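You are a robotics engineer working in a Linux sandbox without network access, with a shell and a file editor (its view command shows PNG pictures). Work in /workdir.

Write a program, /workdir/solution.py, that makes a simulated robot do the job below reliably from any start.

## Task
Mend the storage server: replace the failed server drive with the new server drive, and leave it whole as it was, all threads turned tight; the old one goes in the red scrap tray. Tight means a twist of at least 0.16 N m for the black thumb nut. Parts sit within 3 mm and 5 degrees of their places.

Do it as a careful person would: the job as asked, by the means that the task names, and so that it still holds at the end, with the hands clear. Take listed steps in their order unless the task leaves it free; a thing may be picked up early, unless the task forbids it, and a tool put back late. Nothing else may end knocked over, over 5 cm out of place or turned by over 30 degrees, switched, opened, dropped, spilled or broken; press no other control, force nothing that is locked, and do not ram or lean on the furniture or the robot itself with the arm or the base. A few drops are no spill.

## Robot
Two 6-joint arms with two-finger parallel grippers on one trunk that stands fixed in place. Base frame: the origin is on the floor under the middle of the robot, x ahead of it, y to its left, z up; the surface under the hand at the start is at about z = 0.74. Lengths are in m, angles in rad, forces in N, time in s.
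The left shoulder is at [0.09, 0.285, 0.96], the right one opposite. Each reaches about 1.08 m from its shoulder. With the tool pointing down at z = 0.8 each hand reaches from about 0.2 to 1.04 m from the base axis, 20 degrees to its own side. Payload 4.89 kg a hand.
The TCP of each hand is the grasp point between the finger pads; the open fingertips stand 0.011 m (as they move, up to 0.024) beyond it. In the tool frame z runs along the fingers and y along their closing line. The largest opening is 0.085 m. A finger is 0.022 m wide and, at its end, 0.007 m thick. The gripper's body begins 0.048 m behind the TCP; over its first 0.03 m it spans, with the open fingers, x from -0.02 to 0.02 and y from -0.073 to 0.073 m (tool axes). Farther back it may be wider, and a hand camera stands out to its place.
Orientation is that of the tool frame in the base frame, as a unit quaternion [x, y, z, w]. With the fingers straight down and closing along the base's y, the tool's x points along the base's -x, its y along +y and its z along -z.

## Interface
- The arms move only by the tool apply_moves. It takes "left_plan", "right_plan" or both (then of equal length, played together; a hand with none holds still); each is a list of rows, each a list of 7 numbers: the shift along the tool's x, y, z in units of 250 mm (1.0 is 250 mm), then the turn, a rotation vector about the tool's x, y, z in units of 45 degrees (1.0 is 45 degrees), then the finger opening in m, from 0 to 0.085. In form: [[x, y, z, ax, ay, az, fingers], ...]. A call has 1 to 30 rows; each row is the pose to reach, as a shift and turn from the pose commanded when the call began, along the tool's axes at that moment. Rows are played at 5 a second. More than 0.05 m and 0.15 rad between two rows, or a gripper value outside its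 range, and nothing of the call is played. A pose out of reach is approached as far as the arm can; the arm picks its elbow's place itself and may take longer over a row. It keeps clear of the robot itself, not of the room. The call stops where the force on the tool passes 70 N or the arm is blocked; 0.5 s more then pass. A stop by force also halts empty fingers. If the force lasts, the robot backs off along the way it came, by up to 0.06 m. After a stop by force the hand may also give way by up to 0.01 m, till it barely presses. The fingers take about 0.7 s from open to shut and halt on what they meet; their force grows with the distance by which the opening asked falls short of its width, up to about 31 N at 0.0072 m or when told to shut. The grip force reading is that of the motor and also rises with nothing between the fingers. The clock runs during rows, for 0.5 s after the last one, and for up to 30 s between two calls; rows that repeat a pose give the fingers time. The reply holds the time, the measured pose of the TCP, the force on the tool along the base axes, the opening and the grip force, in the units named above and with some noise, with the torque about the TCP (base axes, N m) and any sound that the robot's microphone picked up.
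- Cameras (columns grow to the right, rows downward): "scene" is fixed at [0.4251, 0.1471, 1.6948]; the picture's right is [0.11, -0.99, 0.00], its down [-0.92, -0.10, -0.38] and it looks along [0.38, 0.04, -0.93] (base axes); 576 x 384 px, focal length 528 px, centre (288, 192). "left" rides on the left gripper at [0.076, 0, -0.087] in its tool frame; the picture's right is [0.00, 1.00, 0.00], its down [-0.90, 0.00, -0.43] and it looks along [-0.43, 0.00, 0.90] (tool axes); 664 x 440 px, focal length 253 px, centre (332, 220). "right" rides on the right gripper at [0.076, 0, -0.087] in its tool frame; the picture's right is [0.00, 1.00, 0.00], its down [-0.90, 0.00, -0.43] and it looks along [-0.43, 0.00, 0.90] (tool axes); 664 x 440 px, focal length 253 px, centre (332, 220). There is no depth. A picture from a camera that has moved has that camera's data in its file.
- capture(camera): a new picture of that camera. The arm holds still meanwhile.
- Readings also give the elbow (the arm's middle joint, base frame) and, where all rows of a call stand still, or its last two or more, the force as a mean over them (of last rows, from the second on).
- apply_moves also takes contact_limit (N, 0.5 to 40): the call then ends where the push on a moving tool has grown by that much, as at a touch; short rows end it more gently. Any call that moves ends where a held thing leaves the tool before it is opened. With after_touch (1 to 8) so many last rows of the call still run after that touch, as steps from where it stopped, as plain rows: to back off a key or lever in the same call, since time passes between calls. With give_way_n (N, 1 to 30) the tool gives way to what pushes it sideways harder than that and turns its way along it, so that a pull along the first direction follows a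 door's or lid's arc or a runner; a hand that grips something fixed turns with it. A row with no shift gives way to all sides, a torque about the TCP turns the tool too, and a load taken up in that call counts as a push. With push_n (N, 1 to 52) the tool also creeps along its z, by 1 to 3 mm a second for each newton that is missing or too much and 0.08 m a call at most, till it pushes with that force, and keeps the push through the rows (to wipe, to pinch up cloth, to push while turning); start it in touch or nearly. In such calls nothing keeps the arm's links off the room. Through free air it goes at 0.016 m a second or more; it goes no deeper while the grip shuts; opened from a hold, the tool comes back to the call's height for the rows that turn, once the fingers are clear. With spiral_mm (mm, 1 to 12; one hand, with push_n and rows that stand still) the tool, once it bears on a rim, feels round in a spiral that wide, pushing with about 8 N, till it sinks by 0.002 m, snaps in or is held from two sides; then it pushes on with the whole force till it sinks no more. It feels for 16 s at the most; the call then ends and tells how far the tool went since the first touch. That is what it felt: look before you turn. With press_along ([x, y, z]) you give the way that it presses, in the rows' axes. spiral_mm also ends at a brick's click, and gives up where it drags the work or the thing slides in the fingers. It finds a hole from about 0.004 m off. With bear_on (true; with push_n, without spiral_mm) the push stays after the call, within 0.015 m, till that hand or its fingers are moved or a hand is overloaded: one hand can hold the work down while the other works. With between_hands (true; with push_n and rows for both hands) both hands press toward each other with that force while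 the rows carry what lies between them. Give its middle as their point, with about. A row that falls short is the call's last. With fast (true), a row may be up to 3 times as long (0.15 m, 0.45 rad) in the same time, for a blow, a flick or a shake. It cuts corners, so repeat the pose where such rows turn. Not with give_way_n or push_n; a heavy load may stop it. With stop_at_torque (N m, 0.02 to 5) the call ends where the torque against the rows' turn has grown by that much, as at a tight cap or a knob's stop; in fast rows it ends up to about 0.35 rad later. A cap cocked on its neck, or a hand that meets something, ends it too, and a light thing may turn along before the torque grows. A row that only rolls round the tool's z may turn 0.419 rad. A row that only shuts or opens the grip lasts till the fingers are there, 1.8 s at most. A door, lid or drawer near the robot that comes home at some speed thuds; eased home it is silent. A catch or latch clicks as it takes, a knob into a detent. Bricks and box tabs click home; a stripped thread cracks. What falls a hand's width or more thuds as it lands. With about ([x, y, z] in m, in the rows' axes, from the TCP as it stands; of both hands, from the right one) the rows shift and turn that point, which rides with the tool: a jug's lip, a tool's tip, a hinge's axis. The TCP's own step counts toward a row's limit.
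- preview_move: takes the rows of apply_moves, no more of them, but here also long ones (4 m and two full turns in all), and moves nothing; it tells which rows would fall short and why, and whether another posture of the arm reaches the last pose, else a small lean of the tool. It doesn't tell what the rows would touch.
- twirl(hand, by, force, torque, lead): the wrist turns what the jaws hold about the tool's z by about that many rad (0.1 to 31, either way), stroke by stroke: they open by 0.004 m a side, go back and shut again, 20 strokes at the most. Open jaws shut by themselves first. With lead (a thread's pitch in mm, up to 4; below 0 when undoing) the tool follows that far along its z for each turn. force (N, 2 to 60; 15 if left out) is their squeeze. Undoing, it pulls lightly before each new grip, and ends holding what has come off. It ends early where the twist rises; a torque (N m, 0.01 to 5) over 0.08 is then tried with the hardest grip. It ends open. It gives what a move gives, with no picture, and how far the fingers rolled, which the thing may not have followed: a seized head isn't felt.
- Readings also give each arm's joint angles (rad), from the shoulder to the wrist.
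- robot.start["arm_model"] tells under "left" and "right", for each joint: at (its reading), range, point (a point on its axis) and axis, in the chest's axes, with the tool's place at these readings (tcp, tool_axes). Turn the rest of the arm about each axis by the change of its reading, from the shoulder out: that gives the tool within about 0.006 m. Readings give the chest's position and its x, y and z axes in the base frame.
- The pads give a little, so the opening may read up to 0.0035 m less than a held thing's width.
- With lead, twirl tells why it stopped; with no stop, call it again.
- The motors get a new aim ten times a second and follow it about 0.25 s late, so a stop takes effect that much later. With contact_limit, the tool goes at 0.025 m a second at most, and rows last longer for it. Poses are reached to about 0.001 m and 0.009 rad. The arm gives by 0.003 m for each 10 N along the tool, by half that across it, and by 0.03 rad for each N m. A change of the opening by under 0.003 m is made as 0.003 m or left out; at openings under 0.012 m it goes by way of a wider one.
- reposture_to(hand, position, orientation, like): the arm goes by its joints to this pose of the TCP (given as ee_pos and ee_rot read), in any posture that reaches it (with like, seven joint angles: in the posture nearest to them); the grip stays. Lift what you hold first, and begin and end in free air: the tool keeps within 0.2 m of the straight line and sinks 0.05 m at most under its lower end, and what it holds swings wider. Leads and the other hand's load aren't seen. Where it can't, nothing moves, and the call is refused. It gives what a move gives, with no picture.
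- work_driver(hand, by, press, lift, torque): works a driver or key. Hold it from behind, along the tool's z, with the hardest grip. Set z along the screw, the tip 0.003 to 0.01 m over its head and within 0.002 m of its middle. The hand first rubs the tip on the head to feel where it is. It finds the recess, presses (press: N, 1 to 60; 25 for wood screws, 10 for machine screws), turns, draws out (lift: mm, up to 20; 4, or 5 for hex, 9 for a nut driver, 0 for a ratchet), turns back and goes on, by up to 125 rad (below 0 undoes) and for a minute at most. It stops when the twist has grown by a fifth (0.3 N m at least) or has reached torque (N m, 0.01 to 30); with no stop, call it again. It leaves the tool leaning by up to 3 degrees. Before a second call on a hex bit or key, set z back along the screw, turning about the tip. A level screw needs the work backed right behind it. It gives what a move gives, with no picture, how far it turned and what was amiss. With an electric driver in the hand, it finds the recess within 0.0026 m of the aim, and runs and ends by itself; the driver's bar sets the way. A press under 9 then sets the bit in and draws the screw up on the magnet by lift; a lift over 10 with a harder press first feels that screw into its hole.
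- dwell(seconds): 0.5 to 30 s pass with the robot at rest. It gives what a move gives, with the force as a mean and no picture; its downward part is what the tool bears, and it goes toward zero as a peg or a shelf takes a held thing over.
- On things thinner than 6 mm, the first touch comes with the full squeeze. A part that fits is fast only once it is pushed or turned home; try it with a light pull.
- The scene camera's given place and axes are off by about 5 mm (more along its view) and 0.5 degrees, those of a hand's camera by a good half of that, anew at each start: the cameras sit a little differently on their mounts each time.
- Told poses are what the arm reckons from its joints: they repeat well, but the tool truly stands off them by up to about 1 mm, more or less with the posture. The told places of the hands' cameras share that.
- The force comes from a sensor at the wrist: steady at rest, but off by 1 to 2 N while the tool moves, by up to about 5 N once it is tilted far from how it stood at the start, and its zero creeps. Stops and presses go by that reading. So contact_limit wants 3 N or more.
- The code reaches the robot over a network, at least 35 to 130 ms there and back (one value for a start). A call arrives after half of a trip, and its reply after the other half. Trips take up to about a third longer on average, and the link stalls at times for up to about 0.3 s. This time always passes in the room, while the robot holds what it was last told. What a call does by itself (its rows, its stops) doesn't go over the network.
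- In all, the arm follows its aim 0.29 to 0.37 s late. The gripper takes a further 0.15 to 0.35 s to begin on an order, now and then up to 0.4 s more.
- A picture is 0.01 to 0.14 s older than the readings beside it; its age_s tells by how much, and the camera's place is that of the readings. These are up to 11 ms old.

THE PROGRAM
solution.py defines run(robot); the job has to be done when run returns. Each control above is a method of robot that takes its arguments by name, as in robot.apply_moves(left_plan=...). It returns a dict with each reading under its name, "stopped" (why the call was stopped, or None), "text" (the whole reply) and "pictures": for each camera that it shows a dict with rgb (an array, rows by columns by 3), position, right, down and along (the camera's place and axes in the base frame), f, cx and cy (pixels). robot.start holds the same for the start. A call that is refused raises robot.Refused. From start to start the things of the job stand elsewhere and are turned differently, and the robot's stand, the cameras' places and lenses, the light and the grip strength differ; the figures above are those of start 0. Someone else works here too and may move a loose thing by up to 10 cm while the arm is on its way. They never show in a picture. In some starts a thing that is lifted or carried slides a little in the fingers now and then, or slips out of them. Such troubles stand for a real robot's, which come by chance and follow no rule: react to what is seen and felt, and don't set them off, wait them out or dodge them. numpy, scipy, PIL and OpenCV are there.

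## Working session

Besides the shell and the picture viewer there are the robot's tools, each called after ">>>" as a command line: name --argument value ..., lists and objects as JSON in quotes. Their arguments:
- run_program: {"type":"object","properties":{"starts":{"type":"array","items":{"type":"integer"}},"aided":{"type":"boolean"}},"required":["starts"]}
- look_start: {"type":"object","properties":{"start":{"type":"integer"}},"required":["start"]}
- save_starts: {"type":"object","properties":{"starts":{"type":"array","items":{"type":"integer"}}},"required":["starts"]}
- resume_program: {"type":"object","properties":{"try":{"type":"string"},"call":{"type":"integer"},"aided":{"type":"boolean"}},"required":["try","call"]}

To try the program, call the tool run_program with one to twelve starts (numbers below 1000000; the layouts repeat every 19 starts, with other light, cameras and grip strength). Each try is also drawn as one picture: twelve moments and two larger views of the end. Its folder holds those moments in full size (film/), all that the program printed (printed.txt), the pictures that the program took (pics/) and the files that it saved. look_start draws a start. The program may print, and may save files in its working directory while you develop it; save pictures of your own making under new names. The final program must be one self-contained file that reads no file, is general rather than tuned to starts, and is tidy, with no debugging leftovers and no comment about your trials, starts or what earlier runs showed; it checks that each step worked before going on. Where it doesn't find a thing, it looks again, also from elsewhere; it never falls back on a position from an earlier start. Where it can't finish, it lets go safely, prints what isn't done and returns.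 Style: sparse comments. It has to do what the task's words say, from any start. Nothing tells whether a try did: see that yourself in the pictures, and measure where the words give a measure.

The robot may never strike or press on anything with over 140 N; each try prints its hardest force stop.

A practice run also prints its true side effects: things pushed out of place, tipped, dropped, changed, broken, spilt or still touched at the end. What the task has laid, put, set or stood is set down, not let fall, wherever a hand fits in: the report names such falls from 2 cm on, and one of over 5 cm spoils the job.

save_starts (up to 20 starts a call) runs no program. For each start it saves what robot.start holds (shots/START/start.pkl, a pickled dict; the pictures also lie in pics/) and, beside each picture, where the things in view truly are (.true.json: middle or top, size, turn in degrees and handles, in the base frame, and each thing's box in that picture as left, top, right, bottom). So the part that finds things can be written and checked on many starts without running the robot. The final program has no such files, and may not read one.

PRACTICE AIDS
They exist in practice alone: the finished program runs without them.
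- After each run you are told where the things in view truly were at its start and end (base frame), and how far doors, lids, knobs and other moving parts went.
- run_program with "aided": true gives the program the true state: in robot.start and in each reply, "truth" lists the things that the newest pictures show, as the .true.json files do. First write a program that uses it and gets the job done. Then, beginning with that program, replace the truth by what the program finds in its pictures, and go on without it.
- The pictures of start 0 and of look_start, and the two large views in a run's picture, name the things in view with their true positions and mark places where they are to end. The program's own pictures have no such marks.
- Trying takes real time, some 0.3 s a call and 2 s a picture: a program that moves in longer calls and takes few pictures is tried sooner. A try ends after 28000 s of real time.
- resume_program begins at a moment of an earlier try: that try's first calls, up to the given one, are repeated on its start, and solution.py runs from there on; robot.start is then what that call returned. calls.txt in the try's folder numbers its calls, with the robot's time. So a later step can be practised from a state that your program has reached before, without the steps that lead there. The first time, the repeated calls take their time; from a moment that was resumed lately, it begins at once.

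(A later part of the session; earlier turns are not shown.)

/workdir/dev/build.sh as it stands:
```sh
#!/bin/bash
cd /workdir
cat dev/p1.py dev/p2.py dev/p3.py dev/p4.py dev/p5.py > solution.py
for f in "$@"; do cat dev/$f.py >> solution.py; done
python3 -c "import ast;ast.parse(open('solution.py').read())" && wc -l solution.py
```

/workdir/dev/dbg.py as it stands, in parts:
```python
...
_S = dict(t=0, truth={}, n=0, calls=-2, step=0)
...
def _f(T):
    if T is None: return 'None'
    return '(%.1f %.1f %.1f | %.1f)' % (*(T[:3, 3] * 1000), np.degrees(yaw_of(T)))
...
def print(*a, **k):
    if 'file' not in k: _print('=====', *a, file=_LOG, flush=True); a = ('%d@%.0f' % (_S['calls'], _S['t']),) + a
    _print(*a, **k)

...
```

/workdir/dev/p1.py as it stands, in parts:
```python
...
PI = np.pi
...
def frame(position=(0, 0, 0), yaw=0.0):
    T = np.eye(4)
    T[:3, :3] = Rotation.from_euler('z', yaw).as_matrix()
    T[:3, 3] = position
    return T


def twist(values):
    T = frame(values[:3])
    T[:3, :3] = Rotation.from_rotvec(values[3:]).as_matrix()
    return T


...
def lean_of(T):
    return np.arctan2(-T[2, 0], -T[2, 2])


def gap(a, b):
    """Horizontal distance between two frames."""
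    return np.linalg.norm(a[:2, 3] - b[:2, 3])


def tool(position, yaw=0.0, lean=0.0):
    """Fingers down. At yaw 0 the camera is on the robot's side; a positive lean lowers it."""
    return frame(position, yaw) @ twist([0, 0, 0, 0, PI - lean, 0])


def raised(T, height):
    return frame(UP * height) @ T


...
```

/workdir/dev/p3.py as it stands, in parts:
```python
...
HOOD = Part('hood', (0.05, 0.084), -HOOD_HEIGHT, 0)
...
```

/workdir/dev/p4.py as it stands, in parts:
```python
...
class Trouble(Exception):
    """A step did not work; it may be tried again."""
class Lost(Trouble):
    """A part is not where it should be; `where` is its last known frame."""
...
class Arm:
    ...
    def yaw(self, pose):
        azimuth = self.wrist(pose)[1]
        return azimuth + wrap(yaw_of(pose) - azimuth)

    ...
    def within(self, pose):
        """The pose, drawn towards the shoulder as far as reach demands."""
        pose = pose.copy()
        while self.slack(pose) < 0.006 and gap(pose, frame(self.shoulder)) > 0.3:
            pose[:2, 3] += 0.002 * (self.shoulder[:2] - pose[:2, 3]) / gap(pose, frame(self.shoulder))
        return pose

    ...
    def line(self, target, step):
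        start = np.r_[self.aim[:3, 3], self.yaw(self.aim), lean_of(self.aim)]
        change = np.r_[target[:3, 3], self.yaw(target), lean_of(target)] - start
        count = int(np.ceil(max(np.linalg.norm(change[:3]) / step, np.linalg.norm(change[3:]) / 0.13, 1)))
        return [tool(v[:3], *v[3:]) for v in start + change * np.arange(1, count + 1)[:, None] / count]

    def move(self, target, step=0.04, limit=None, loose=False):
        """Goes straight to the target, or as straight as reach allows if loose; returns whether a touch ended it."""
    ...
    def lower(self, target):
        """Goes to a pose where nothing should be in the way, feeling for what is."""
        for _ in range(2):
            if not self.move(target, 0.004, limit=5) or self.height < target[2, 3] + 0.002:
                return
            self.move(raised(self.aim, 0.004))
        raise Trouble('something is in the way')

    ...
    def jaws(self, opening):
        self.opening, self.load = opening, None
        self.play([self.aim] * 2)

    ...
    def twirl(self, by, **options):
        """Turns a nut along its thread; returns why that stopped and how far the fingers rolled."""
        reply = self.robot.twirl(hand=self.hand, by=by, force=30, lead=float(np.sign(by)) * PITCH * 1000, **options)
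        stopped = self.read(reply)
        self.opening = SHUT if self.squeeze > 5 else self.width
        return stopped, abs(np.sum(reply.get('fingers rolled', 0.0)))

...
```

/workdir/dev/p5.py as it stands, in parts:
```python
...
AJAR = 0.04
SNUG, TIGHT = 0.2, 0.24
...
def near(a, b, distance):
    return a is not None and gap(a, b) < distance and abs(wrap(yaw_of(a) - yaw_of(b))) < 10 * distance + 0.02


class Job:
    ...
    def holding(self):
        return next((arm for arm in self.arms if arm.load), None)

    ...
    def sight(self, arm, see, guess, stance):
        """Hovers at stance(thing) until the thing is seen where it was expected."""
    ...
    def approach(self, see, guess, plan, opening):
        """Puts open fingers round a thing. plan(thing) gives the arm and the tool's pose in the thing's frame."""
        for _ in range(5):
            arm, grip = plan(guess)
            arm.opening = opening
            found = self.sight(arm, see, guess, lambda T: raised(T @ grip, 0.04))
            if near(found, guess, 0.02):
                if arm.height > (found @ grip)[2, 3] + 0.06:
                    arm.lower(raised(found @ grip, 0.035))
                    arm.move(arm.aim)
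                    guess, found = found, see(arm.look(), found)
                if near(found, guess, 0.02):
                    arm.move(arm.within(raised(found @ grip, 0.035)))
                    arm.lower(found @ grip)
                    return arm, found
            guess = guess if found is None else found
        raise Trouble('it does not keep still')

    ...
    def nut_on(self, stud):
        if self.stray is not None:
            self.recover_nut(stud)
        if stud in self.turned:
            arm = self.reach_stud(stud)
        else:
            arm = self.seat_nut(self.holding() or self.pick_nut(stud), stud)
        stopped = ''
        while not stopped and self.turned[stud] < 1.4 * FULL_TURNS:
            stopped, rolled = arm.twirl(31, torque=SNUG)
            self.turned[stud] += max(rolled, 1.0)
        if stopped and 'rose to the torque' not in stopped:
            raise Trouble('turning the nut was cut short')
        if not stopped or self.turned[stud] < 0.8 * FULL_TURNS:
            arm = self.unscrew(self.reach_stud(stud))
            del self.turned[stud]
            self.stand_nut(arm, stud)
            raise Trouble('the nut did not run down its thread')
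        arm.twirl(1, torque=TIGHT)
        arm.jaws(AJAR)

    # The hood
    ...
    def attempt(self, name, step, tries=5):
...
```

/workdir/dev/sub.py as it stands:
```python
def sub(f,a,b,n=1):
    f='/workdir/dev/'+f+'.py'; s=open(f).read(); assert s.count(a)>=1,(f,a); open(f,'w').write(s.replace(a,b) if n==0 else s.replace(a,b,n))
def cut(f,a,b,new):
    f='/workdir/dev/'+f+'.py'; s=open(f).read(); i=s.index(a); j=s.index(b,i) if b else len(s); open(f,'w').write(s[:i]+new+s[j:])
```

View /workdir/tmp/a.png

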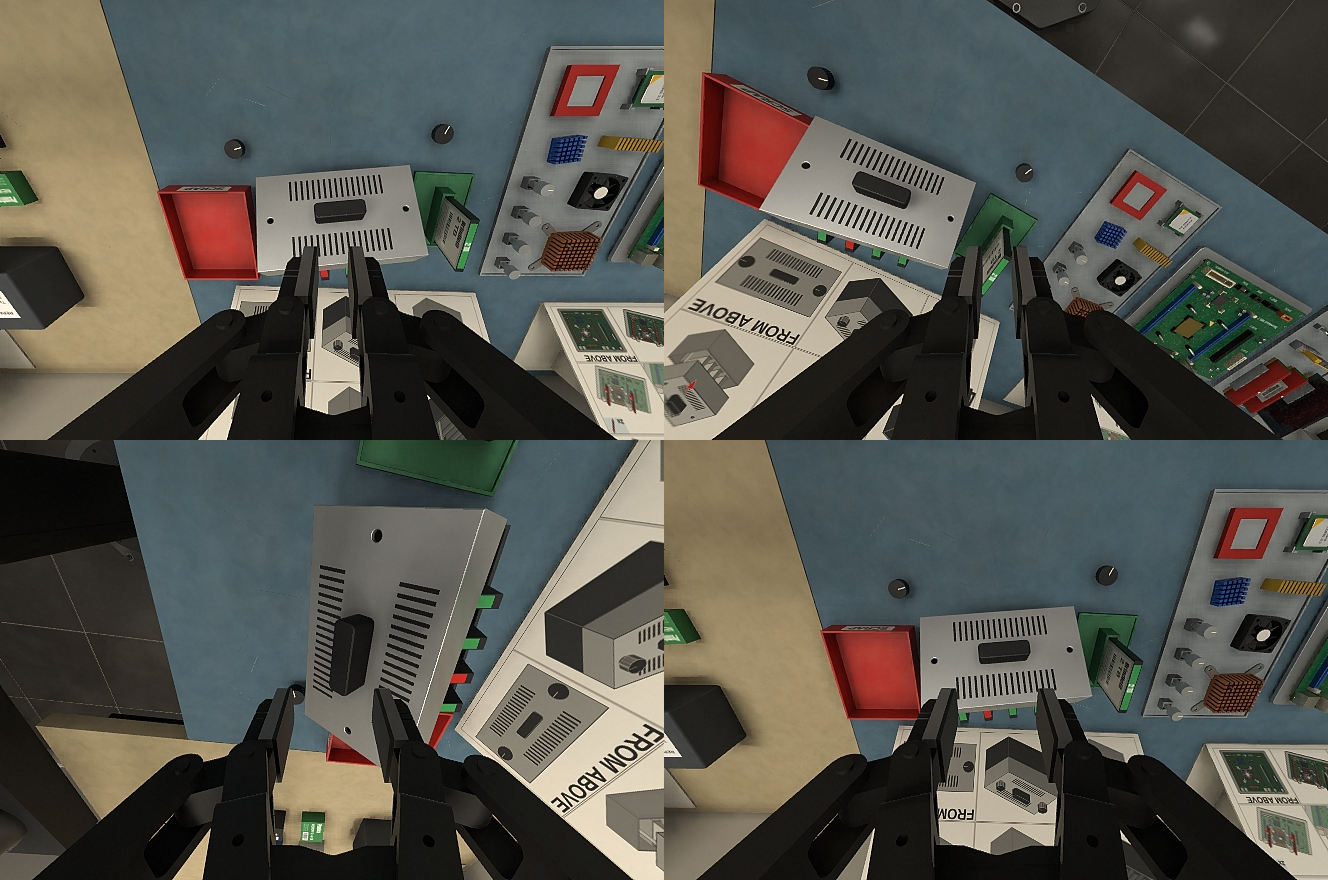

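```bash
cd /workdir/dev; mkdir -p old/c6; cp p?.py old/c6/; cp x.py old/x_drive.py
cat > /tmp/e.py <<'EOF'
from sub import *
sub('p1','''def gap(a, b):''','''def roll_of(T):
    """The slope of the tool's closing line; a slight one is taken as none."""
    return np.arcsin(np.clip(T[2, 1], -1, 1)) if abs(T[2, 1]) > 0.03 else 0.0


def gap(a, b):''')
sub('p1','''def tool(position, yaw=0.0, lean=0.0):''','''def tool(position, yaw=0.0, lean=0.0, roll=0.0):''')
sub('p1','''frame(position, yaw) @ twist([0, 0, 0, 0, PI - lean, 0])''','''frame(position, yaw) @ twist([0, 0, 0, roll, 0, 0]) @ twist([0, 0, 0, 0, PI - lean, 0])''')
sub('p4','''        start = np.r_[self.aim[:3, 3], self.yaw(self.aim), lean_of(self.aim)]
        change = np.r_[target[:3, 3], self.yaw(target), lean_of(target)] - start
''','''        start, end = (np.r_[T[:3, 3], self.yaw(T), lean_of(T), roll_of(T)] for T in (self.aim, target))
        change = end - start
''')
sub('p5','''            found = self.sight(arm, see, guess, lambda T: raised(T @ grip, 0.04))
            if near(found, guess, 0.02):
                if arm.height > (found @ grip)[2, 3] + 0.06:
                    arm.lower(raised(found @ grip, 0.035))
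''','''            hover = raised(grip, 0.035)
            found = self.sight(arm, see, guess, lambda T: T @ raised(hover, 0.005))
            if near(found, guess, 0.02):
                if arm.height > (found @ hover)[2, 3] + 0.025:
                    arm.lower(found @ hover)
''')
sub('p5','''                    arm.move(arm.within(raised(found @ grip, 0.035)))
''','''                    arm.move(arm.within(found @ hover))
''')
sub('p5','''        arm.twirl(1, torque=TIGHT)
        arm.jaws(AJAR)
''','''        if not any('rose to the torque' in arm.twirl(1, torque=TIGHT)[0] for _ in range(3)):
            raise Trouble('the nut does not get tight')
        arm.jaws(AJAR)
''')
EOF
PYTHONPATH=. python3 /tmp/e.py
cat > x.py <<'EOF'

_play0 = Arm.play
def _play(self, poses, **options):
    if self.load is HOOD and _S.get('drop') is not None:
        last = self.aim
        for k, pose in enumerate(poses):
            _S['drop'] -= np.linalg.norm(pose[:3, 3] - last[:3, 3]); last = pose
            if _S['drop'] < 0:
                _S['drop'] = None
                _play0(self, poses[:k + 1])
                where = self.pose @ self.held
                print('drop', _f(where))
                self.jaws(self.width + 0.01)
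                raise Lost('injected', where)
    return _play0(self, poses, **options)
Arm.play = _play

def run(robot):
    rng = np.random.default_rng(int(robot.start['pictures']['scene']['rgb'].sum()))
    job = Job(robot)
    steps = job.steps()
    for s in steps[:6]:
        if not job.attempt(*s): return
    _S['drop'] = rng.uniform(0.03, 0.27)
    if job.attempt(*steps[6]):
        _S['drop'] = rng.uniform(0.08, 0.42)
        job.attempt(*steps[11])
    if job.holding():
        job.attempt('setting down the load', job.put_away, 1)
    job.attempt('drawing back', job.withdraw)
EOF
cd ..; grep -h "twirl" runs/022_start5[79]/log.txt | tail -8 | cut -c1-330; dev/build.sh dbg x
```

```text
 195  813 l twirl<nut_on<logged (705.4 174.8 889.5 | -160.1) ln -1 F [-0.4 -0.3  0.3] w 35.6 g 0 fingers rolled: 18.5
 196  876 l twirl<nut_on<logged (705.1 174.7 887.5 | -159.8) ln 0 F [-0.2 -0.9  0.9] w 35.6 g 0 fingers rolled: 15.708
 197  911 l twirl<nut_on<logged (705.1 174.8 886.8 | -12.4) ln 0 F [-0.9 -0.9  0.5] w 35.6 g 0 fingers rolled: 3.543 stopped: the twist at the wrist rose to the torque asked for
 198  923 l twirl<nut_on<logged (705.1 174.7 886.8 | -16.1) ln 0 F [-0.4 -0.5  0.6] w 35.6 g 0 fingers rolled: 0.0 stopped: the twist at the wrist rose to the torque asked for
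 225 1031 l twirl<nut_on<logged (649.0 46.1 889.9 | -169.7) ln 0 F [-0.6 -0.5  0.8] w 35.6 g 0 fingers rolled: 18.675
 226 1095 l twirl<nut_on<logged (650.1 46.0 888.7 | -169.6) ln 1 F [-0.5 -0.5  0.3] w 35.6 g 0 fingers rolled: 15.708
 227 1129 l twirl<nut_on<logged (649.9 46.0 888.3 | -11.0) ln -0 F [-0.4 -1.1  1.1] w 35.6 g 0 fingers rolled: 3.176 stopped: the twist at the wrist rose to the torque asked for
 228 1142 l twirl<nut_on<logged (649.9 45.9 888.3 | -14.8) ln -0 F [-0.6 -0.8  0.7] w 35.6 g 0 fingers rolled: 0.017 stopped: the twist at the wrist rose to the torque asked for
1636 solution.py
```

```bash
cd /workdir; grep -h "twirl" runs/02[0-3]_*/log.txt | grep -o "stopped: .*" | sed 's/[0-9.]\+/N/g' | sort | uniq -c; grep -h -B1 "jaws<nut_on" runs/02[0-2]_*/log.txt | grep twirl | grep -o "rolled.*" | sed 's/[0-9.]\+/N/g' | sort | uniq -c
```

```text
     78 stopped: it has come off its thread and is still held
      4 stopped: it turns too hard, or the strokes slip, at about N N m
     88 stopped: the twist at the wrist rose to the torque asked for
     44 rolled: N stopped: the twist at the wrist rose to the torque asked for
```

>>> run_program --starts '[0,1,2,3,4,5,7,8,9,12,14,18]' --aided true

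```text
start 0: the program ran to its end; ended at 776 s after 228 calls; force stops 0; side effects: none; picture: runs/024_start0/film.png
truly, at the start (base frame, m): storage server middle [0.828, 0.116, 0.804], turned -95.0 degrees; server hood middle [0.828, 0.116, 0.844], turned -95.0 degrees; server drive middle [0.632, 0.178, 0.794], turned -101.0 degrees; black thumb nut middle [0.834, 0.186, 0.867], turned -95.0 degrees; black thumb nut middle [0.822, 0.047, 0.867], turned -95.0 degrees; red scrap tray top [0.79, -0.073, 0.744], turned -90.0 degrees; tall thumb nut middle [0.708, 0.383, 0.763], turned 90.0 degrees; tall thumb nut middle [0.753, 0.383, 0.763], turned 90.0 degrees; blue heat sink middle [0.662, 0.413, 0.752], turned -82.0 degrees; gold heat sink middle [0.654, 0.487, 0.756], turned -94.0 degrees; socket frame middle [0.594, 0.407, 0.751], turned -90.0 degrees; processor middle [0.592, 0.489, 0.755], turned 0.0 degrees; cooler fan middle [0.72, 0.479, 0.751], turned -95.0 degrees; cooler tray middle [0.71, 0.443, 0.748], turned -90.0 degrees; tall thumb nut middle [0.798, 0.383, 0.763], turned 90.0 degrees; tall thumb nut middle [0.843, 0.383, 0.763], turned 90.0 degrees
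truly, at the end (base frame, m): storage server middle [0.828, 0.116, 0.804], turned -95.0 degrees; server hood middle [0.828, 0.116, 0.844], turned -95.0 degrees; server drive middle [0.632, 0.18, 0.794], turned -101.0 degrees; black thumb nut middle [0.728, 0.247, 0.749], turned 135.0 degrees; black thumb nut middle [0.546, 0.095, 0.749], turned 135.0 degrees; red scrap tray top [0.79, -0.073, 0.744], turned -90.0 degrees; processor middle [0.592, 0.489, 0.755], turned 0.0 degrees; mouse box middle [0.608, -0.459, 0.758], turned 3.0 degrees; socket frame middle [0.594, 0.407, 0.751], turned -90.0 degrees; charger box middle [0.608, -0.364, 0.757], turned -2.0 degrees; gold heat sink middle [0.654, 0.487, 0.756], turned -94.0 degrees; blue heat sink middle [0.662, 0.413, 0.752], turned -82.0 degrees; brown carton left bottom flap middle [0.591, -0.639, 0.748], turned to 0.0 degrees (shut 90.0, open 0.0); tall thumb nut middle [0.708, 0.383, 0.763], turned 90.0 degrees; brown carton front bottom flap middle [0.587, -0.674, 0.742], turned to 0.0 degrees (shut 90.0, open 0.0); cooler tray middle [0.71, 0.443, 0.748], turned -90.0 degrees
truly, parts that move: brown carton left bottom flap turns from 90 (shut) to 0 (open) degrees: 0 at the start, 0 to 0 on the way, 0 at the end; brown carton front bottom flap turns from 90 (shut) to 0 (open) degrees: 0 at the start, 0 to 0 on the way, 0 at the end; brown carton left wall turns from 90 (shut) to 0 (open) degrees: 2 at the start, 2 to 2 on the way, 2 at the end
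80@521 drop (658.6 28.0 933.9 | -4.9)
81@522 taking off the hood: injected
110@586 drop (678.3 90.6 933.8 | -4.7)
111@588 putting on the hood: injected
209@746 putting on the hood: the hood does not go into its place

start 1: the program ran to its end; ended at 611 s after 126 calls; force stops 0; side effects: none; picture: runs/024_start1/film.png
truly, at the start (base frame, m): storage server middle [0.816, 0.063, 0.804], turned -70.0 degrees; server hood middle [0.816, 0.063, 0.844], turned -70.0 degrees; server drive middle [0.829, 0.221, 0.794], turned -87.0 degrees; black thumb nut middle [0.791, 0.128, 0.867], turned -70.0 degrees; black thumb nut middle [0.84, -0.003, 0.867], turned -70.0 degrees; red scrap tray top [0.84, -0.123, 0.744], turned -90.0 degrees; socket frame middle [0.644, 0.357, 0.751], turned -90.0 degrees; processor middle [0.642, 0.439, 0.755], turned 0.0 degrees; blue heat sink middle [0.712, 0.363, 0.752], turned -82.0 degrees; gold heat sink middle [0.704, 0.437, 0.756], turned -94.0 degrees; tall thumb nut middle [0.758, 0.333, 0.763], turned 90.0 degrees; charger box middle [0.658, -0.414, 0.757], turned -2.0 degrees; cooler tray middle [0.76, 0.393, 0.748], turned -90.0 degrees; tall thumb nut middle [0.803, 0.333, 0.763], turned 90.0 degrees; cooler fan middle [0.77, 0.429, 0.751], turned -95.0 degrees; mouse box middle [0.658, -0.509, 0.758], turned 3.0 degrees
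truly, at the end (base frame, m): storage server middle [0.815, 0.063, 0.804], turned -70.0 degrees; server hood middle [0.714, 0.024, 0.774], turned -71.0 degrees; server drive middle [0.8, 0.105, 0.8], turned -70.0 degrees; server drive middle [0.81, 0.077, 0.8], turned -70.0 degrees; server drive middle [0.829, 0.221, 0.794], turned -87.0 degrees; server drive middle [0.831, 0.021, 0.8], turned -70.0 degrees; black thumb nut middle [0.714, 0.192, 0.749], turned 136.0 degrees; black thumb nut middle [0.716, -0.099, 0.749], turned 135.0 degrees; failed server drive middle [0.821, 0.049, 0.8], turned -70.0 degrees; red scrap tray top [0.84, -0.123, 0.744], turned -90.0 degrees; processor middle [0.642, 0.439, 0.755], turned 0.0 degrees; mouse box middle [0.658, -0.509, 0.758], turned 3.0 degrees; charger box middle [0.658, -0.414, 0.757], turned -2.0 degrees; socket frame middle [0.644, 0.357, 0.751], turned -90.0 degrees; gold heat sink middle [0.704, 0.437, 0.756], turned -94.0 degrees; blue heat sink middle [0.712, 0.363, 0.752], turned -82.0 degrees
84@532 drop (686.4 41.9 911.3 | 20.0)
85@534 taking off the hood: injected
116@597 drop (714.3 26.1 934.1 | 20.2)
117@599 putting on the hood: injected
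119@602 putting on the hood: no hand gets there
121@603 putting on the hood: no hand gets there
123@605 putting on the hood: no hand gets there
125@606 putting on the hood: no hand gets there

start 2: the program ran to its end; ended at 659 s after 144 calls; force stops 0; side effects: none; picture: runs/024_start2/film.png
truly, at the start (base frame, m): storage server middle [0.678, 0.11, 0.804], turned -113.0 degrees; server hood middle [0.678, 0.11, 0.844], turned -113.0 degrees; server drive middle [0.718, 0.297, 0.794], turned -90.0 degrees; black thumb nut middle [0.705, 0.175, 0.867], turned -113.0 degrees; black thumb nut middle [0.65, 0.046, 0.867], turned -113.0 degrees; red scrap tray top [0.79, -0.073, 0.744], turned -90.0 degrees; socket frame middle [0.594, 0.407, 0.751], turned -90.0 degrees; processor middle [0.592, 0.489, 0.755], turned 0.0 degrees; blue heat sink middle [0.662, 0.413, 0.752], turned -82.0 degrees; tall thumb nut middle [0.708, 0.383, 0.763], turned 90.0 degrees; gold heat sink middle [0.654, 0.487, 0.756], turned -94.0 degrees; cooler tray middle [0.71, 0.443, 0.748], turned -90.0 degrees; tall thumb nut middle [0.753, 0.383, 0.763], turned 90.0 degrees; drive holder middle [0.718, 0.297, 0.757], turned -90.0 degrees; cooler fan middle [0.72, 0.479, 0.751], turned -95.0 degrees; red scrap tray middle [0.79, -0.073, 0.754], turned -90.0 degrees
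truly, at the end (base frame, m): storage server middle [0.678, 0.111, 0.804], turned -113.0 degrees; server hood middle [0.678, 0.111, 0.844], turned -113.0 degrees; server drive middle [0.718, 0.297, 0.794], turned -90.0 degrees; black thumb nut middle [0.548, 0.01, 0.749], turned 133.0 degrees; black thumb nut middle [0.598, -0.031, 0.749], turned 154.0 degrees; red scrap tray top [0.79, -0.073, 0.744], turned -90.0 degrees; processor middle [0.592, 0.489, 0.755], turned 0.0 degrees; mouse box middle [0.608, -0.459, 0.758], turned 3.0 degrees; socket frame middle [0.594, 0.407, 0.751], turned -90.0 degrees; charger box middle [0.608, -0.364, 0.757], turned -2.0 degrees; gold heat sink middle [0.654, 0.487, 0.756], turned -94.0 degrees; blue heat sink middle [0.662, 0.413, 0.752], turned -82.0 degrees; brown carton left bottom flap middle [0.591, -0.639, 0.748], turned to 0.0 degrees (shut 90.0, open 0.0); tall thumb nut middle [0.708, 0.383, 0.763], turned 90.0 degrees; brown carton front bottom flap middle [0.587, -0.674, 0.742], turned to 0.0 degrees (shut 90.0, open 0.0); cooler tray middle [0.71, 0.443, 0.748], turned -90.0 degrees
truly, parts that move: brown carton left bottom flap turns from 90 (shut) to 0 (open) degrees: 0 at the start, 0 to 0 on the way, 0 at the end; brown carton front bottom flap turns from 90 (shut) to 0 (open) degrees: 0 at the start, 0 to 0 on the way, 0 at the end; brown carton left wall turns from 90 (shut) to 0 (open) degrees: 2 at the start, 2 to 2 on the way, 2 at the end
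79@531 drop (676.9 109.9 915.5 | -23.3)
80@533 taking off the hood: injected
105@586 drop (579.1 219.9 880.1 | -8.3)
106@588 putting on the hood: injected

start 3: the program ran to its end; ended at 626 s after 131 calls; force stops 0; side effects: none; picture: runs/024_start3/film.png
truly, at the start (base frame, m): storage server middle [0.662, 0.008, 0.804], turned -82.0 degrees; server hood middle [0.662, 0.008, 0.844], turned -82.0 degrees; server drive middle [0.655, 0.161, 0.794], turned -93.0 degrees; black thumb nut middle [0.652, 0.077, 0.867], turned -82.0 degrees; black thumb nut middle [0.672, -0.061, 0.867], turned -82.0 degrees; red scrap tray top [0.69, -0.173, 0.744], turned -90.0 degrees; socket frame middle [0.494, 0.307, 0.751], turned -90.0 degrees; tall thumb nut middle [0.608, 0.283, 0.763], turned 90.0 degrees; blue heat sink middle [0.562, 0.313, 0.752], turned -82.0 degrees; processor middle [0.492, 0.389, 0.755], turned 0.0 degrees; gold heat sink middle [0.554, 0.387, 0.756], turned -94.0 degrees; tall thumb nut middle [0.653, 0.283, 0.763], turned 90.0 degrees; red scrap tray middle [0.69, -0.173, 0.754], turned -90.0 degrees; cooler tray middle [0.61, 0.343, 0.748], turned -90.0 degrees; cooler fan middle [0.62, 0.379, 0.751], turned -95.0 degrees; tall thumb nut middle [0.698, 0.283, 0.763], turned 90.0 degrees
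truly, at the end (base frame, m): storage server middle [0.662, 0.008, 0.804], turned -82.0 degrees; server hood middle [0.662, 0.008, 0.844], turned -82.0 degrees; black thumb nut middle [0.543, 0.147, 0.749], turned 152.0 degrees; black thumb nut middle [0.561, -0.123, 0.749], turned 105.0 degrees; red scrap tray top [0.69, -0.173, 0.744], turned -90.0 degrees; charger box middle [0.508, -0.464, 0.757], turned -2.0 degrees; mouse box middle [0.508, -0.559, 0.758], turned 3.0 degrees; memory box middle [0.618, -0.479, 0.75], turned -87.0 degrees; fan box middle [0.623, -0.584, 0.753], turned -95.0 degrees; cooler tray middle [0.61, 0.343, 0.748], turned -90.0 degrees; return label middle [0.743, -0.504, 0.815], turned -90.0 degrees; mainboard middle [0.625, 0.595, 0.762], turned -90.0 degrees; brown carton left bottom flap middle [0.491, -0.739, 0.748], turned to 0.0 degrees (shut 90.0, open 0.0)
truly, parts that move: brown carton left bottom flap turns from 90 (shut) to 0 (open) degrees: 0 at the start, 0 to 0 on the way, 0 at the end
83@533 drop (531.5 6.2 906.9 | 8.2)
84@535 taking off the hood: injected

start 4: the program ran to its end; ended at 660 s after 122 calls; force stops 0; side effects: none; picture: runs/024_start4/film.png
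truly, at the start (base frame, m): storage server middle [0.569, 0.062, 0.804], turned -123.0 degrees; server hood middle [0.569, 0.062, 0.844], turned -123.0 degrees; server drive middle [0.548, 0.225, 0.794], turned -93.0 degrees; black thumb nut middle [0.606, 0.121, 0.867], turned -123.0 degrees; black thumb nut middle [0.531, 0.003, 0.867], turned -123.0 degrees; red scrap tray top [0.69, -0.123, 0.744], turned -90.0 degrees; red scrap tray middle [0.69, -0.123, 0.754], turned -90.0 degrees; tall thumb nut middle [0.608, 0.333, 0.763], turned 90.0 degrees; tall thumb nut middle [0.653, 0.333, 0.763], turned 90.0 degrees; tall thumb nut middle [0.698, 0.333, 0.763], turned 90.0 degrees; blue heat sink middle [0.562, 0.363, 0.752], turned -82.0 degrees; gold heat sink middle [0.554, 0.437, 0.756], turned -94.0 degrees; cooler fan middle [0.62, 0.429, 0.751], turned -95.0 degrees; cooler tray middle [0.61, 0.393, 0.748], turned -90.0 degrees; tall thumb nut middle [0.743, 0.333, 0.763], turned 90.0 degrees; socket frame middle [0.494, 0.357, 0.751], turned -90.0 degrees
truly, at the end (base frame, m): storage server middle [0.569, 0.062, 0.804], turned -123.0 degrees; server hood middle [0.711, 0.022, 0.774], turned -149.0 degrees; server drive middle [0.593, 0.1, 0.8], turned -123.0 degrees; server drive middle [0.577, 0.075, 0.8], turned -123.0 degrees; server drive middle [0.548, 0.225, 0.794], turned -93.0 degrees; server drive middle [0.544, 0.024, 0.8], turned -123.0 degrees; black thumb nut middle [0.47, 0.133, 0.749], turned 105.0 degrees; black thumb nut middle [0.46, -0.047, 0.749], turned 153.0 degrees; failed server drive middle [0.56, 0.049, 0.8], turned -123.0 degrees; red scrap tray top [0.693, -0.14, 0.744], turned -85.0 degrees; processor middle [0.492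, 0.439, 0.755], turned 0.0 degrees; mouse box middle [0.508, -0.509, 0.758], turned 3.0 degrees; charger box middle [0.508, -0.414, 0.757], turned -2.0 degrees; gold heat sink middle [0.554, 0.437, 0.756], turned -94.0 degrees; socket frame middle [0.494, 0.357, 0.751], turned -90.0 degrees; blue heat sink middle [0.562, 0.363, 0.752], turned -82.0 degrees
truly, parts that move: brown carton left bottom flap turns from 90 (shut) to 0 (open) degrees: 0 at the start, 0 to 0 on the way, 0 at the end; brown carton left wall turns from 90 (shut) to 0 (open) degrees: 2 at the start, 2 to 2 on the way, 2 at the end
80@525 drop (591.8 62.3 935.0 | -28.3)
81@526 taking off the hood: injected
91@555 taking off the hood: it is not to be seen
101@588 taking off the hood: it is not to be seen
111@621 taking off the hood: it is not to be seen
121@652 taking off the hood: it is not to be seen

start 5: the program ran to its end; ended at 685 s after 157 calls; force stops 0; side effects: none; picture: runs/024_start5/film.png
truly, at the start (base frame, m): storage server middle [0.789, 0.004, 0.804], turned -73.0 degrees; server hood middle [0.789, 0.004, 0.844], turned -73.0 degrees; server drive middle [0.813, 0.17, 0.794], turned -92.0 degrees; black thumb nut middle [0.768, 0.071, 0.867], turned -73.0 degrees; black thumb nut middle [0.81, -0.063, 0.867], turned -73.0 degrees; red scrap tray top [0.84, -0.173, 0.744], turned -90.0 degrees; tall thumb nut middle [0.758, 0.283, 0.763], turned 90.0 degrees; socket frame middle [0.644, 0.307, 0.751], turned -90.0 degrees; blue heat sink middle [0.712, 0.313, 0.752], turned -82.0 degrees; tall thumb nut middle [0.803, 0.283, 0.763], turned 90.0 degrees; processor middle [0.642, 0.389, 0.755], turned 0.0 degrees; gold heat sink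 middle [0.704, 0.387, 0.756], turned -94.0 degrees; cooler tray middle [0.76, 0.343, 0.748], turned -90.0 degrees; cooler fan middle [0.77, 0.379, 0.751], turned -95.0 degrees; tall thumb nut middle [0.848, 0.283, 0.763], turned 90.0 degrees; drive holder middle [0.813, 0.17, 0.757], turned -92.0 degrees
truly, at the end (base frame, m): storage server middle [0.789, 0.004, 0.804], turned -73.0 degrees; server hood middle [0.789, 0.004, 0.844], turned -72.0 degrees; server drive middle [0.813, 0.17, 0.794], turned -92.0 degrees; black thumb nut middle [0.698, 0.134, 0.749], turned 136.0 degrees; black thumb nut middle [0.708, -0.145, 0.749], turned 132.0 degrees; red scrap tray top [0.84, -0.173, 0.744], turned -90.0 degrees; charger box middle [0.658, -0.464, 0.757], turned -2.0 degrees; mouse box middle [0.658, -0.559, 0.758], turned 3.0 degrees
87@532 drop (768.5 0.4 934.1 | 17.2)
88@533 taking off the hood: injected
123@616 drop (747.9 -8.2 933.8 | 17.1)
124@617 putting on the hood: injected

start 7: the program ran to its end; ended at 618 s after 136 calls; force stops 0; side effects: none; picture: runs/024_start7/film.png
truly, at the start (base frame, m): storage server middle [0.83, 0.108, 0.804], turned -100.0 degrees; server hood middle [0.83, 0.108, 0.844], turned -100.0 degrees; server drive middle [0.882, 0.276, 0.794], turned -70.0 degrees; black thumb nut middle [0.842, 0.177, 0.867], turned -100.0 degrees; black thumb nut middle [0.818, 0.04, 0.867], turned -100.0 degrees; red scrap tray top [0.84, -0.073, 0.744], turned -90.0 degrees; socket frame middle [0.644, 0.407, 0.751], turned -90.0 degrees; processor middle [0.642, 0.489, 0.755], turned 0.0 degrees; tall thumb nut middle [0.758, 0.383, 0.763], turned 90.0 degrees; blue heat sink middle [0.712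, 0.413, 0.752], turned -82.0 degrees; charger box middle [0.658, -0.364, 0.757], turned -2.0 degrees; gold heat sink middle [0.704, 0.487, 0.756], turned -94.0 degrees; red scrap tray middle [0.84, -0.073, 0.754], turned -90.0 degrees; tall thumb nut middle [0.803, 0.383, 0.763], turned 90.0 degrees; cooler tray middle [0.76, 0.443, 0.748], turned -90.0 degrees
truly, at the end (base frame, m): storage server middle [0.83, 0.108, 0.804], turned -100.0 degrees; server hood middle [0.83, 0.108, 0.844], turned -100.0 degrees; server drive middle [0.882, 0.276, 0.794], turned -70.0 degrees; black thumb nut middle [0.736, 0.237, 0.749], turned 123.0 degrees; black thumb nut middle [0.706, -0.033, 0.749], turned 135.0 degrees; red scrap tray top [0.84, -0.073, 0.744], turned -90.0 degrees; processor middle [0.642, 0.489, 0.755], turned 0.0 degrees; mouse box middle [0.658, -0.459, 0.758], turned 3.0 degrees; socket frame middle [0.644, 0.407, 0.751], turned -90.0 degrees; charger box middle [0.658, -0.364, 0.757], turned -2.0 degrees; gold heat sink middle [0.704, 0.487, 0.756], turned -94.0 degrees; brown carton left bottom flap middle [0.641, -0.639, 0.748], turned to 0.0 degrees (shut 90.0, open 0.0); blue heat sink middle [0.712, 0.413, 0.752], turned -82.0 degrees
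truly, parts that move: brown carton left bottom flap turns from 90 (shut) to 0 (open) degrees: 0 at the start, 0 to 0 on the way, 0 at the end
85@523 drop (696.9 106.9 895.6 | -10.1)
86@525 taking off the hood: injected

start 8: the program ran to its end; ended at 667 s after 149 calls; force stops 0; side effects: none; picture: runs/024_start8/film.png
truly, at the start (base frame, m): storage server middle [0.829, -0.04, 0.804], turned -85.0 degrees; server hood middle [0.829, -0.04, 0.844], turned -85.0 degrees; server drive middle [0.851, 0.124, 0.794], turned -86.0 degrees; black thumb nut middle [0.823, 0.03, 0.867], turned -85.0 degrees; black thumb nut middle [0.834, -0.11, 0.867], turned -85.0 degrees; red scrap tray top [0.89, -0.223, 0.744], turned -90.0 degrees; socket frame middle [0.694, 0.257, 0.751], turned -90.0 degrees; tall thumb nut middle [0.808, 0.233, 0.763], turned 90.0 degrees; blue heat sink middle [0.762, 0.263, 0.752], turned -82.0 degrees; processor middle [0.692, 0.339, 0.755], turned 0.0 degrees; gold heat sink middle [0.754, 0.337, 0.756], turned -94.0 degrees; tall thumb nut middle [0.853, 0.233, 0.763], turned 90.0 degrees; cooler tray middle [0.81, 0.293, 0.748], turned -90.0 degrees; drive holder middle [0.851, 0.124, 0.757], turned -86.0 degrees; cooler fan middle [0.82, 0.329, 0.751], turned -95.0 degrees; tall thumb nut middle [0.898, 0.233, 0.763], turned 90.0 degrees
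truly, at the end (base frame, m): storage server middle [0.829, -0.04, 0.804], turned -86.0 degrees; server hood middle [0.829, -0.039, 0.844], turned -86.0 degrees; server drive middle [0.851, 0.124, 0.794], turned -86.0 degrees; black thumb nut middle [0.745, 0.1, 0.749], turned -156.0 degrees; black thumb nut middle [0.727, -0.169, 0.749], turned 113.0 degrees; red scrap tray top [0.89, -0.223, 0.744], turned -90.0 degrees; charger box middle [0.708, -0.514, 0.757], turned -2.0 degrees; processor middle [0.692, 0.339, 0.755], turned 0.0 degrees; mouse box middle [0.708, -0.609, 0.758], turned 3.0 degrees
85@540 drop (828.8 -39.7 934.0 | 4.6)
86@541 taking off the hood: injected
114@599 drop (805.5 -40.7 933.8 | 4.3)
115@601 putting on the hood: injected

start 9: the program ran to its end; ended at 603 s after 125 calls; force stops 0; side effects: none; picture: runs/024_start9/film.png
truly, at the start (base frame, m): storage server middle [0.816, -0.036, 0.804], turned -86.0 degrees; server hood middle [0.816, -0.036, 0.844], turned -86.0 degrees; server drive middle [0.95, 0.146, 0.794], turned -88.0 degrees; black thumb nut middle [0.812, 0.034, 0.867], turned -86.0 degrees; black thumb nut middle [0.821, -0.106, 0.867], turned -86.0 degrees; red scrap tray top [0.89, -0.223, 0.744], turned -90.0 degrees; socket frame middle [0.694, 0.257, 0.751], turned -90.0 degrees; processor middle [0.692, 0.339, 0.755], turned 0.0 degrees
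truly, at the end (base frame, m): storage server middle [0.816, -0.036, 0.804], turned -86.0 degrees; server hood middle [0.702, -0.008, 0.774], turned -87.0 degrees; server drive middle [0.813, 0.009, 0.8], turned -86.0 degrees; server drive middle [0.815, -0.021, 0.8], turned -86.0 degrees; server drive middle [0.95, 0.146, 0.794], turned -88.0 degrees; server drive middle [0.819, -0.081, 0.8], turned -86.0 degrees; black thumb nut middle [0.725, 0.104, 0.749], turned -45.0 degrees; black thumb nut middle [0.716, -0.167, 0.749], turned -75.0 degrees; failed server drive middle [0.817, -0.051, 0.8], turned -86.0 degrees; red scrap tray top [0.89, -0.223, 0.744], turned -90.0 degrees; charger box middle [0.708, -0.514, 0.757], turned -2.0 degrees; processor middle [0.692, 0.339, 0.755], turned 0.0 degrees
85@540 drop (816.8 -35.6 897.1 | 3.7)
86@541 taking off the hood: injected
107@584 putting on the hood: no hand gets there
112@590 putting on the hood: no hand gets there
116@593 putting on the hood: no hand gets there
120@596 putting on the hood: no hand gets there
124@599 putting on the hood: no hand gets there

start 12: the program ran to its end; ended at 611 s after 139 calls; force stops 0; side effects: none; picture: runs/024_start12/film.png
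truly, at the start (base frame, m): storage server middle [0.55, -0.074, 0.804], turned -117.0 degrees; server hood middle [0.55, -0.074, 0.844], turned -117.0 degrees; server drive middle [0.741, 0.111, 0.794], turned -105.0 degrees; black thumb nut middle [0.583, -0.012, 0.867], turned -117.0 degrees; black thumb nut middle [0.518, -0.137, 0.867], turned -117.0 degrees; red scrap tray top [0.735, -0.166, 0.744], turned -16.0 degrees; tall thumb nut middle [0.608, 0.233, 0.763], turned 90.0 degrees; tall thumb nut middle [0.653, 0.233, 0.763], turned 90.0 degrees; tall thumb nut middle [0.698, 0.233, 0.763], turned 90.0 degrees; blue heat sink middle [0.562, 0.263, 0.752], turned -82.0 degrees; tall thumb nut middle [0.743, 0.233, 0.763], turned 90.0 degrees; cooler tray middle [0.61, 0.293, 0.748], turned -90.0 degrees; socket frame middle [0.494, 0.257, 0.751], turned -90.0 degrees; cooler fan middle [0.62, 0.329, 0.751], turned -95.0 degrees; gold heat sink middle [0.554, 0.337, 0.756], turned -94.0 degrees; copper heat sink middle [0.716, 0.325, 0.76], turned -87.0 degrees
truly, at the end (base frame, m): storage server middle [0.55, -0.074, 0.804], turned -117.0 degrees; server hood middle [0.55, -0.074, 0.844], turned -117.0 degrees; server drive middle [0.741, 0.111, 0.794], turned -105.0 degrees; black thumb nut middle [0.45, -0.194, 0.749], turned 103.0 degrees; black thumb nut middle [0.51, -0.225, 0.749], turned 104.0 degrees; red scrap tray top [0.735, -0.166, 0.744], turned -16.0 degrees; charger box middle [0.508, -0.514, 0.757], turned -2.0 degrees; processor middle [0.492, 0.339, 0.755], turned 0.0 degrees; mouse box middle [0.508, -0.609, 0.758], turned 3.0 degrees; gold heat sink middle [0.554, 0.337, 0.756], turned -94.0 degrees; memory box middle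 [0.618, -0.529, 0.75], turned -87.0 degrees; mainboard middle [0.625, 0.545, 0.762], turned -90.0 degrees; socket frame middle [0.494, 0.257, 0.751], turned -90.0 degrees; cooler fan middle [0.62, 0.329, 0.751], turned -95.0 degrees; return label middle [0.743, -0.554, 0.815], turned -90.0 degrees; blue heat sink middle [0.562, 0.263, 0.752], turned -82.0 degrees
79@504 drop (550.2 -73.7 896.4 | -27.3)
80@506 taking off the hood: injected
109@563 drop (511.7 -54.0 934.5 | -27.3)
110@564 putting on the hood: injected

start 14: the program ran to its end; ended at 822 s after 176 calls; force stops 0; side effects: ss hood on the floor; picture: runs/024_start14/film.png
truly, at the start (base frame, m): storage server middle [0.651, -0.085, 0.804], turned -63.0 degrees; server hood middle [0.651, -0.085, 0.844], turned -63.0 degrees; server drive middle [0.619, 0.078, 0.794], turned -94.0 degrees; black thumb nut middle [0.619, -0.023, 0.867], turned -63.0 degrees; black thumb nut middle [0.683, -0.148, 0.867], turned -63.0 degrees; red scrap tray top [0.69, -0.273, 0.744], turned -90.0 degrees; tall thumb nut middle [0.608, 0.183, 0.763], turned 90.0 degrees; red scrap tray middle [0.69, -0.273, 0.754], turned -90.0 degrees; socket frame middle [0.494, 0.207, 0.751], turned -90.0 degrees; blue heat sink middle [0.562, 0.213, 0.752], turned -82.0 degrees; tall thumb nut middle [0.653, 0.183, 0.763], turned 90.0 degrees; gold heat sink middle [0.554, 0.287, 0.756], turned -94.0 degrees; processor middle [0.492, 0.289, 0.755], turned 0.0 degrees; cooler tray middle [0.61, 0.243, 0.748], turned -90.0 degrees; cooler fan middle [0.62, 0.279, 0.751], turned -95.0 degrees; tall thumb nut middle [0.698, 0.183, 0.763], turned 90.0 degrees
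truly, at the end (base frame, m): storage server middle [0.651, -0.085, 0.804], turned -63.0 degrees; server hood middle [-0.221, -0.365, 0.034], turned 43.0 degrees; server drive middle [0.631, -0.045, 0.8], turned -63.0 degrees; server drive middle [0.644, -0.072, 0.8], turned -63.0 degrees; server drive middle [0.619, 0.078, 0.794], turned -94.0 degrees; server drive middle [0.671, -0.125, 0.8], turned -63.0 degrees; black thumb nut middle [0.493, 0.034, 0.749], turned 134.0 degrees; black thumb nut middle [0.44, -0.256, 0.751], turned 16.0 degrees; failed server drive middle [0.658, -0.099, 0.8], turned -63.0 degrees; red scrap tray top [0.691, -0.273, 0.744], turned -90.0 degrees; charger box middle [0.508, -0.564, 0.757], turned -2.0 degrees; processor middle [0.492, 0.289, 0.755], turned 0.0 degrees; mainboard middle [0.625, 0.495, 0.762], turned -90.0 degrees; mouse box middle [0.508, -0.659, 0.758], turned 3.0 degrees; gold heat sink middle [0.554, 0.287, 0.756], turned -94.0 degrees; memory box middle [0.618, -0.579, 0.75], turned -87.0 degrees
63@486 taking off nut 2: the nut slipped out of the fingers
134@698 drop (604.8 -92.2 935.0 | 26.8)
135@700 taking off the hood: injected
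145@727 taking off the hood: it is not to be seen
155@758 taking off the hood: it is not to be seen
165@786 taking off the hood: it is not to be seen
175@815 taking off the hood: it is not to be seen

start 18: the program ran to its end; ended at 722 s after 152 calls; force stops 0; side effects: none; picture: runs/024_start18/film.png
truly, at the start (base frame, m): storage server middle [0.69, 0.053, 0.804], turned -32.0 degrees; server hood middle [0.69, 0.053, 0.844], turned -32.0 degrees; server drive middle [0.613, 0.225, 0.794], turned -92.0 degrees; black thumb nut middle [0.631, 0.09, 0.867], turned -32.0 degrees; black thumb nut middle [0.749, 0.016, 0.867], turned -32.0 degrees; red scrap tray top [0.74, -0.123, 0.744], turned -90.0 degrees; tall thumb nut middle [0.658, 0.333, 0.763], turned 90.0 degrees; tall thumb nut middle [0.703, 0.333, 0.763], turned 90.0 degrees; tall thumb nut middle [0.748, 0.333, 0.763], turned 90.0 degrees; blue heat sink middle [0.612, 0.363, 0.752], turned -82.0 degrees; cooler fan middle [0.67, 0.429, 0.751], turned -95.0 degrees; gold heat sink middle [0.604, 0.437, 0.756], turned -94.0 degrees; cooler tray middle [0.66, 0.393, 0.748], turned -90.0 degrees; tall thumb nut middle [0.793, 0.333, 0.763], turned 90.0 degrees; copper heat sink middle [0.766, 0.425, 0.76], turned -87.0 degrees; socket frame middle [0.544, 0.357, 0.751], turned -90.0 degrees
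truly, at the end (base frame, m): storage server middle [0.69, 0.053, 0.804], turned -32.0 degrees; server hood middle [0.499, -0.153, 0.774], turned -58.0 degrees; server drive middle [0.652, 0.077, 0.8], turned -32.0 degrees; server drive middle [0.678, 0.061, 0.8], turned -32.0 degrees; server drive middle [0.613, 0.225, 0.794], turned -92.0 degrees; server drive middle [0.728, 0.029, 0.8], turned -32.0 degrees; black thumb nut middle [0.55, 0.113, 0.749], turned -165.0 degrees; black thumb nut middle [0.501, 0.073, 0.749], turned -165.0 degrees; failed server drive middle [0.703, 0.045, 0.8], turned -32.0 degrees; red scrap tray top [0.74, -0.123, 0.744], turned -90.0 degrees; processor middle [0.542, 0.439, 0.755], turned 0.0 degrees; mouse box middle [0.558, -0.509, 0.758], turned 3.0 degrees; charger box middle [0.558, -0.414, 0.757], turned -2.0 degrees; socket frame middle [0.544, 0.357, 0.751], turned -90.0 degrees; gold heat sink middle [0.604, 0.437, 0.756], turned -94.0 degrees; blue heat sink middle [0.612, 0.363, 0.752], turned -82.0 degrees
truly, parts that move: brown carton left bottom flap turns from 90 (shut) to 0 (open) degrees: 0 at the start, 0 to 0 on the way, 0 at the end; brown carton front bottom flap turns from 90 (shut) to 0 (open) degrees: 0 at the start, 0 to 0 on the way, 0 at the end; brown carton left wall turns from 90 (shut) to 0 (open) degrees: 2 at the start, 2 to 2 on the way, 2 at the end
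79@527 drop (690.8 52.7 896.8 | 57.8)
80@529 taking off the hood: injected
109@586 drop (644.3 -20.1 934.7 | 57.6)
110@588 putting on the hood: injected
121@621 putting on the hood: it is not to be seen
131@652 putting on the hood: it is not to be seen
141@684 putting on the hood: it is not to be seen
151@714 putting on the hood: it is not to be seen
```

```bash
cd /workdir; dev/L 024_start9 84 112 200 | grep -v "posture\|hood shift" | head -70; echo; dev/L 024_start1 114 120 200 | grep -v "posture\|hood shift"
```

```text
 84 539 r move<pick_hood<hood_off (816.5 -35.3 905.5 | -86.4) F [-0.5 0. -2.5] w 16.0 g 36 HELD hood [-1. 0. 42.] tilt 0
 85 540 r move<rise<travel (816.2 -35.3 924.4 | -86.4) F [-0.7 0. -1.8] w 16.0 g 37 HELD hood [-1. -0. 41.] tilt 0
 86 541 r jaws<move<rise (816.3 -35.2 923.9 | -86.4) F [-0.5 -0.1 -0.4] w 26.4 g 0
 87 542 r move<rise<back_off (816.2 -35.3 930.3 | -86.4) F [-0.2 0.2 -0.3] w 26.4 g 0
 88 546 r move<travel<look_around (816.7 -35.6 1010.0 | 0.3) F [-0.3 -0.3 -0.4] w 26.4 g 0
 89 546 LOOK v024 
 89 546 see_hood (816.0 -35.8 858.7 | 3.9) 
 90 550 r move<travel<sight (816.4 -36.0 930.1 | -85.9) F [-0.6 -0.3 0.2] w 40.4 g 0
 91 550 LOOK v025 
 91 550 see_hood (816.1 -36.1 858.4 | 3.9) 
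 92 551 r move<approach<pick_hood (816.3 -36.0 920.2 | -85.9) F [-0.4 -0.1 0. ] w 40.4 g 0
 93 553 r move<lower<approach (816.4 -36.0 885.4 | -85.9) F [-0.5 -0.7 0.1] w 40.4 g 0
 94 555 r jaws<grasp<pick_hood (816.2 -36.1 885.5 | -86.4) F [ 0. -0.3 0.1] w 16.0 g 37 HELD hood [-0. -0. 41.] tilt 0
 95 558 r move<pick_hood<hood_off (816.5 -36.0 905.4 | -86.4) F [-0.2 -0.2 -2.5] w 16.0 g 36 HELD hood [-0. 0. 41.] tilt 0
 96 559 r move<rise<travel (816.3 -36.2 961.5 | -86.4) F [-0.4 -0.1 -2.4] w 16.0 g 37 HELD hood [ 0. -0. 41.] tilt 0
 97 562 r move<travel<set_down (684.8 -34.2 961.6 | -86.4) F [-0.3 -0.5 -1.9] w 16.0 g 37 HELD hood [ 0. 0. 42.] tilt 0
 98 567 r move<lower<set_down (684.7 -34.6 873.2 | -86.4) F [-0.6 -0.1 -1.6] w 16.0 g 37 HELD hood [-0. 0. 41.] tilt 0
 99 569 r move<lower<set_down (684.9 -33.5 834.1 | -86.4) F [-0.5 -0.4 -1.6] w 16.0 g 37 HELD hood [-1. 0. 41.] tilt 0
 100 573 r move<touch<set_down (685.5 -33.7 815.7 | -86.4) F [-0.5 -0.1 -1.8] w 16.0 g 36 HELD hood [-1. 0. 42.] tilt 0 touch
 101 574 r jaws<set_down<hood_off (685.5 -33.7 815.8 | -86.4) F [-0.6 0. 0. ] w 40.4 g 0
 102 577 r move<rise<back_off (685.1 -34.1 929.6 | -86.4) F [-0.4 -0.2 -0.6] w 40.4 g 0
 103 578 r move<travel<sight (684.6 -34.2 929.9 | -85.9) F [-0.1 -0.4 -0.2] w 40.4 g 0
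 104 578 LOOK v026 hood(686 -34 774|4) failed_drive(817 -51 800|4)
 104 578 see_hood (685.6 -33.5 788.2 | 3.5) 
 105 583 r move<lower<approach (686.2 -33.6 850.1 | -86.4) F [-0.7 -0.1 0. ] w 40.4 g 0
 106 584 r move<approach<pick_hood (686.2 -33.6 850.3 | -86.4) F [-0.5 -0.2 -0.3] w 40.4 g 0
 107 584 LOOK v027 hood(702 -8 774|3)
 107 584 see_hood (701.7 -7.5 788.5 | 3.0) 
 108 587 r move<rise<back_off (686.0 -33.5 930.1 | -86.4) F [-0.3 -0.4 -0.8] w 40.4 g 0
 109 588 r move<travel<sight (684.5 -34.2 929.8 | -86.4) F [-0.4 -0.2 -0.8] w 40.4 g 0
 110 588 LOOK v028 
 110 588 see_hood (701.6 -6.9 788.2 | 3.1) 
 111 590 r move<travel<sight (700.9 -6.4 930.0 | -87.0) F [-0.4 -0.4 -0.3] w 40.4 g 0
 112 590 LOOK v029 
 112 590 see_hood (701.8 -6.8 788.2 | 3.1) 

 114 596 l move<travel<sight (693.9 18.1 961.7 | -70.0) F [ 0. 0.6 -1.5] w 16.0 g 42 HELD hood [-0. 0. 42.] tilt 0
 115 596 LOOK v027 hood(694 18 920|20)
 115 596 see_case (815.9 63.7 858.4 | 20.5) 
 116 597 l move<travel<hood_on (713.8 26.1 960.9 | -70.0) F [-0.7 -0.1 -1.9] w 16.0 g 42 HELD hood [-0. 0. 41.] tilt 0
 117 599 l jaws<move<travel (713.9 26.0 961.1 | -70.0) F [-0.5 0.2 0.3] w 26.4 g 0 heard: thud
 118 602 l move<travel<look_around (714.5 26.1 1010.0 | 0.1) F [ 0.4 -0.3 -0.3] w 26.4 g 0
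 119 602 LOOK v028 hood(714 24 774|19)
 119 602 see_hood (714.4 24.2 788.3 | 18.6) 
 120 603 l move<travel<look_around (714.5 26.1 1009.9 | -0.0) F [ 0.5 -0.2 -0.3] w 26.4 g 0
```

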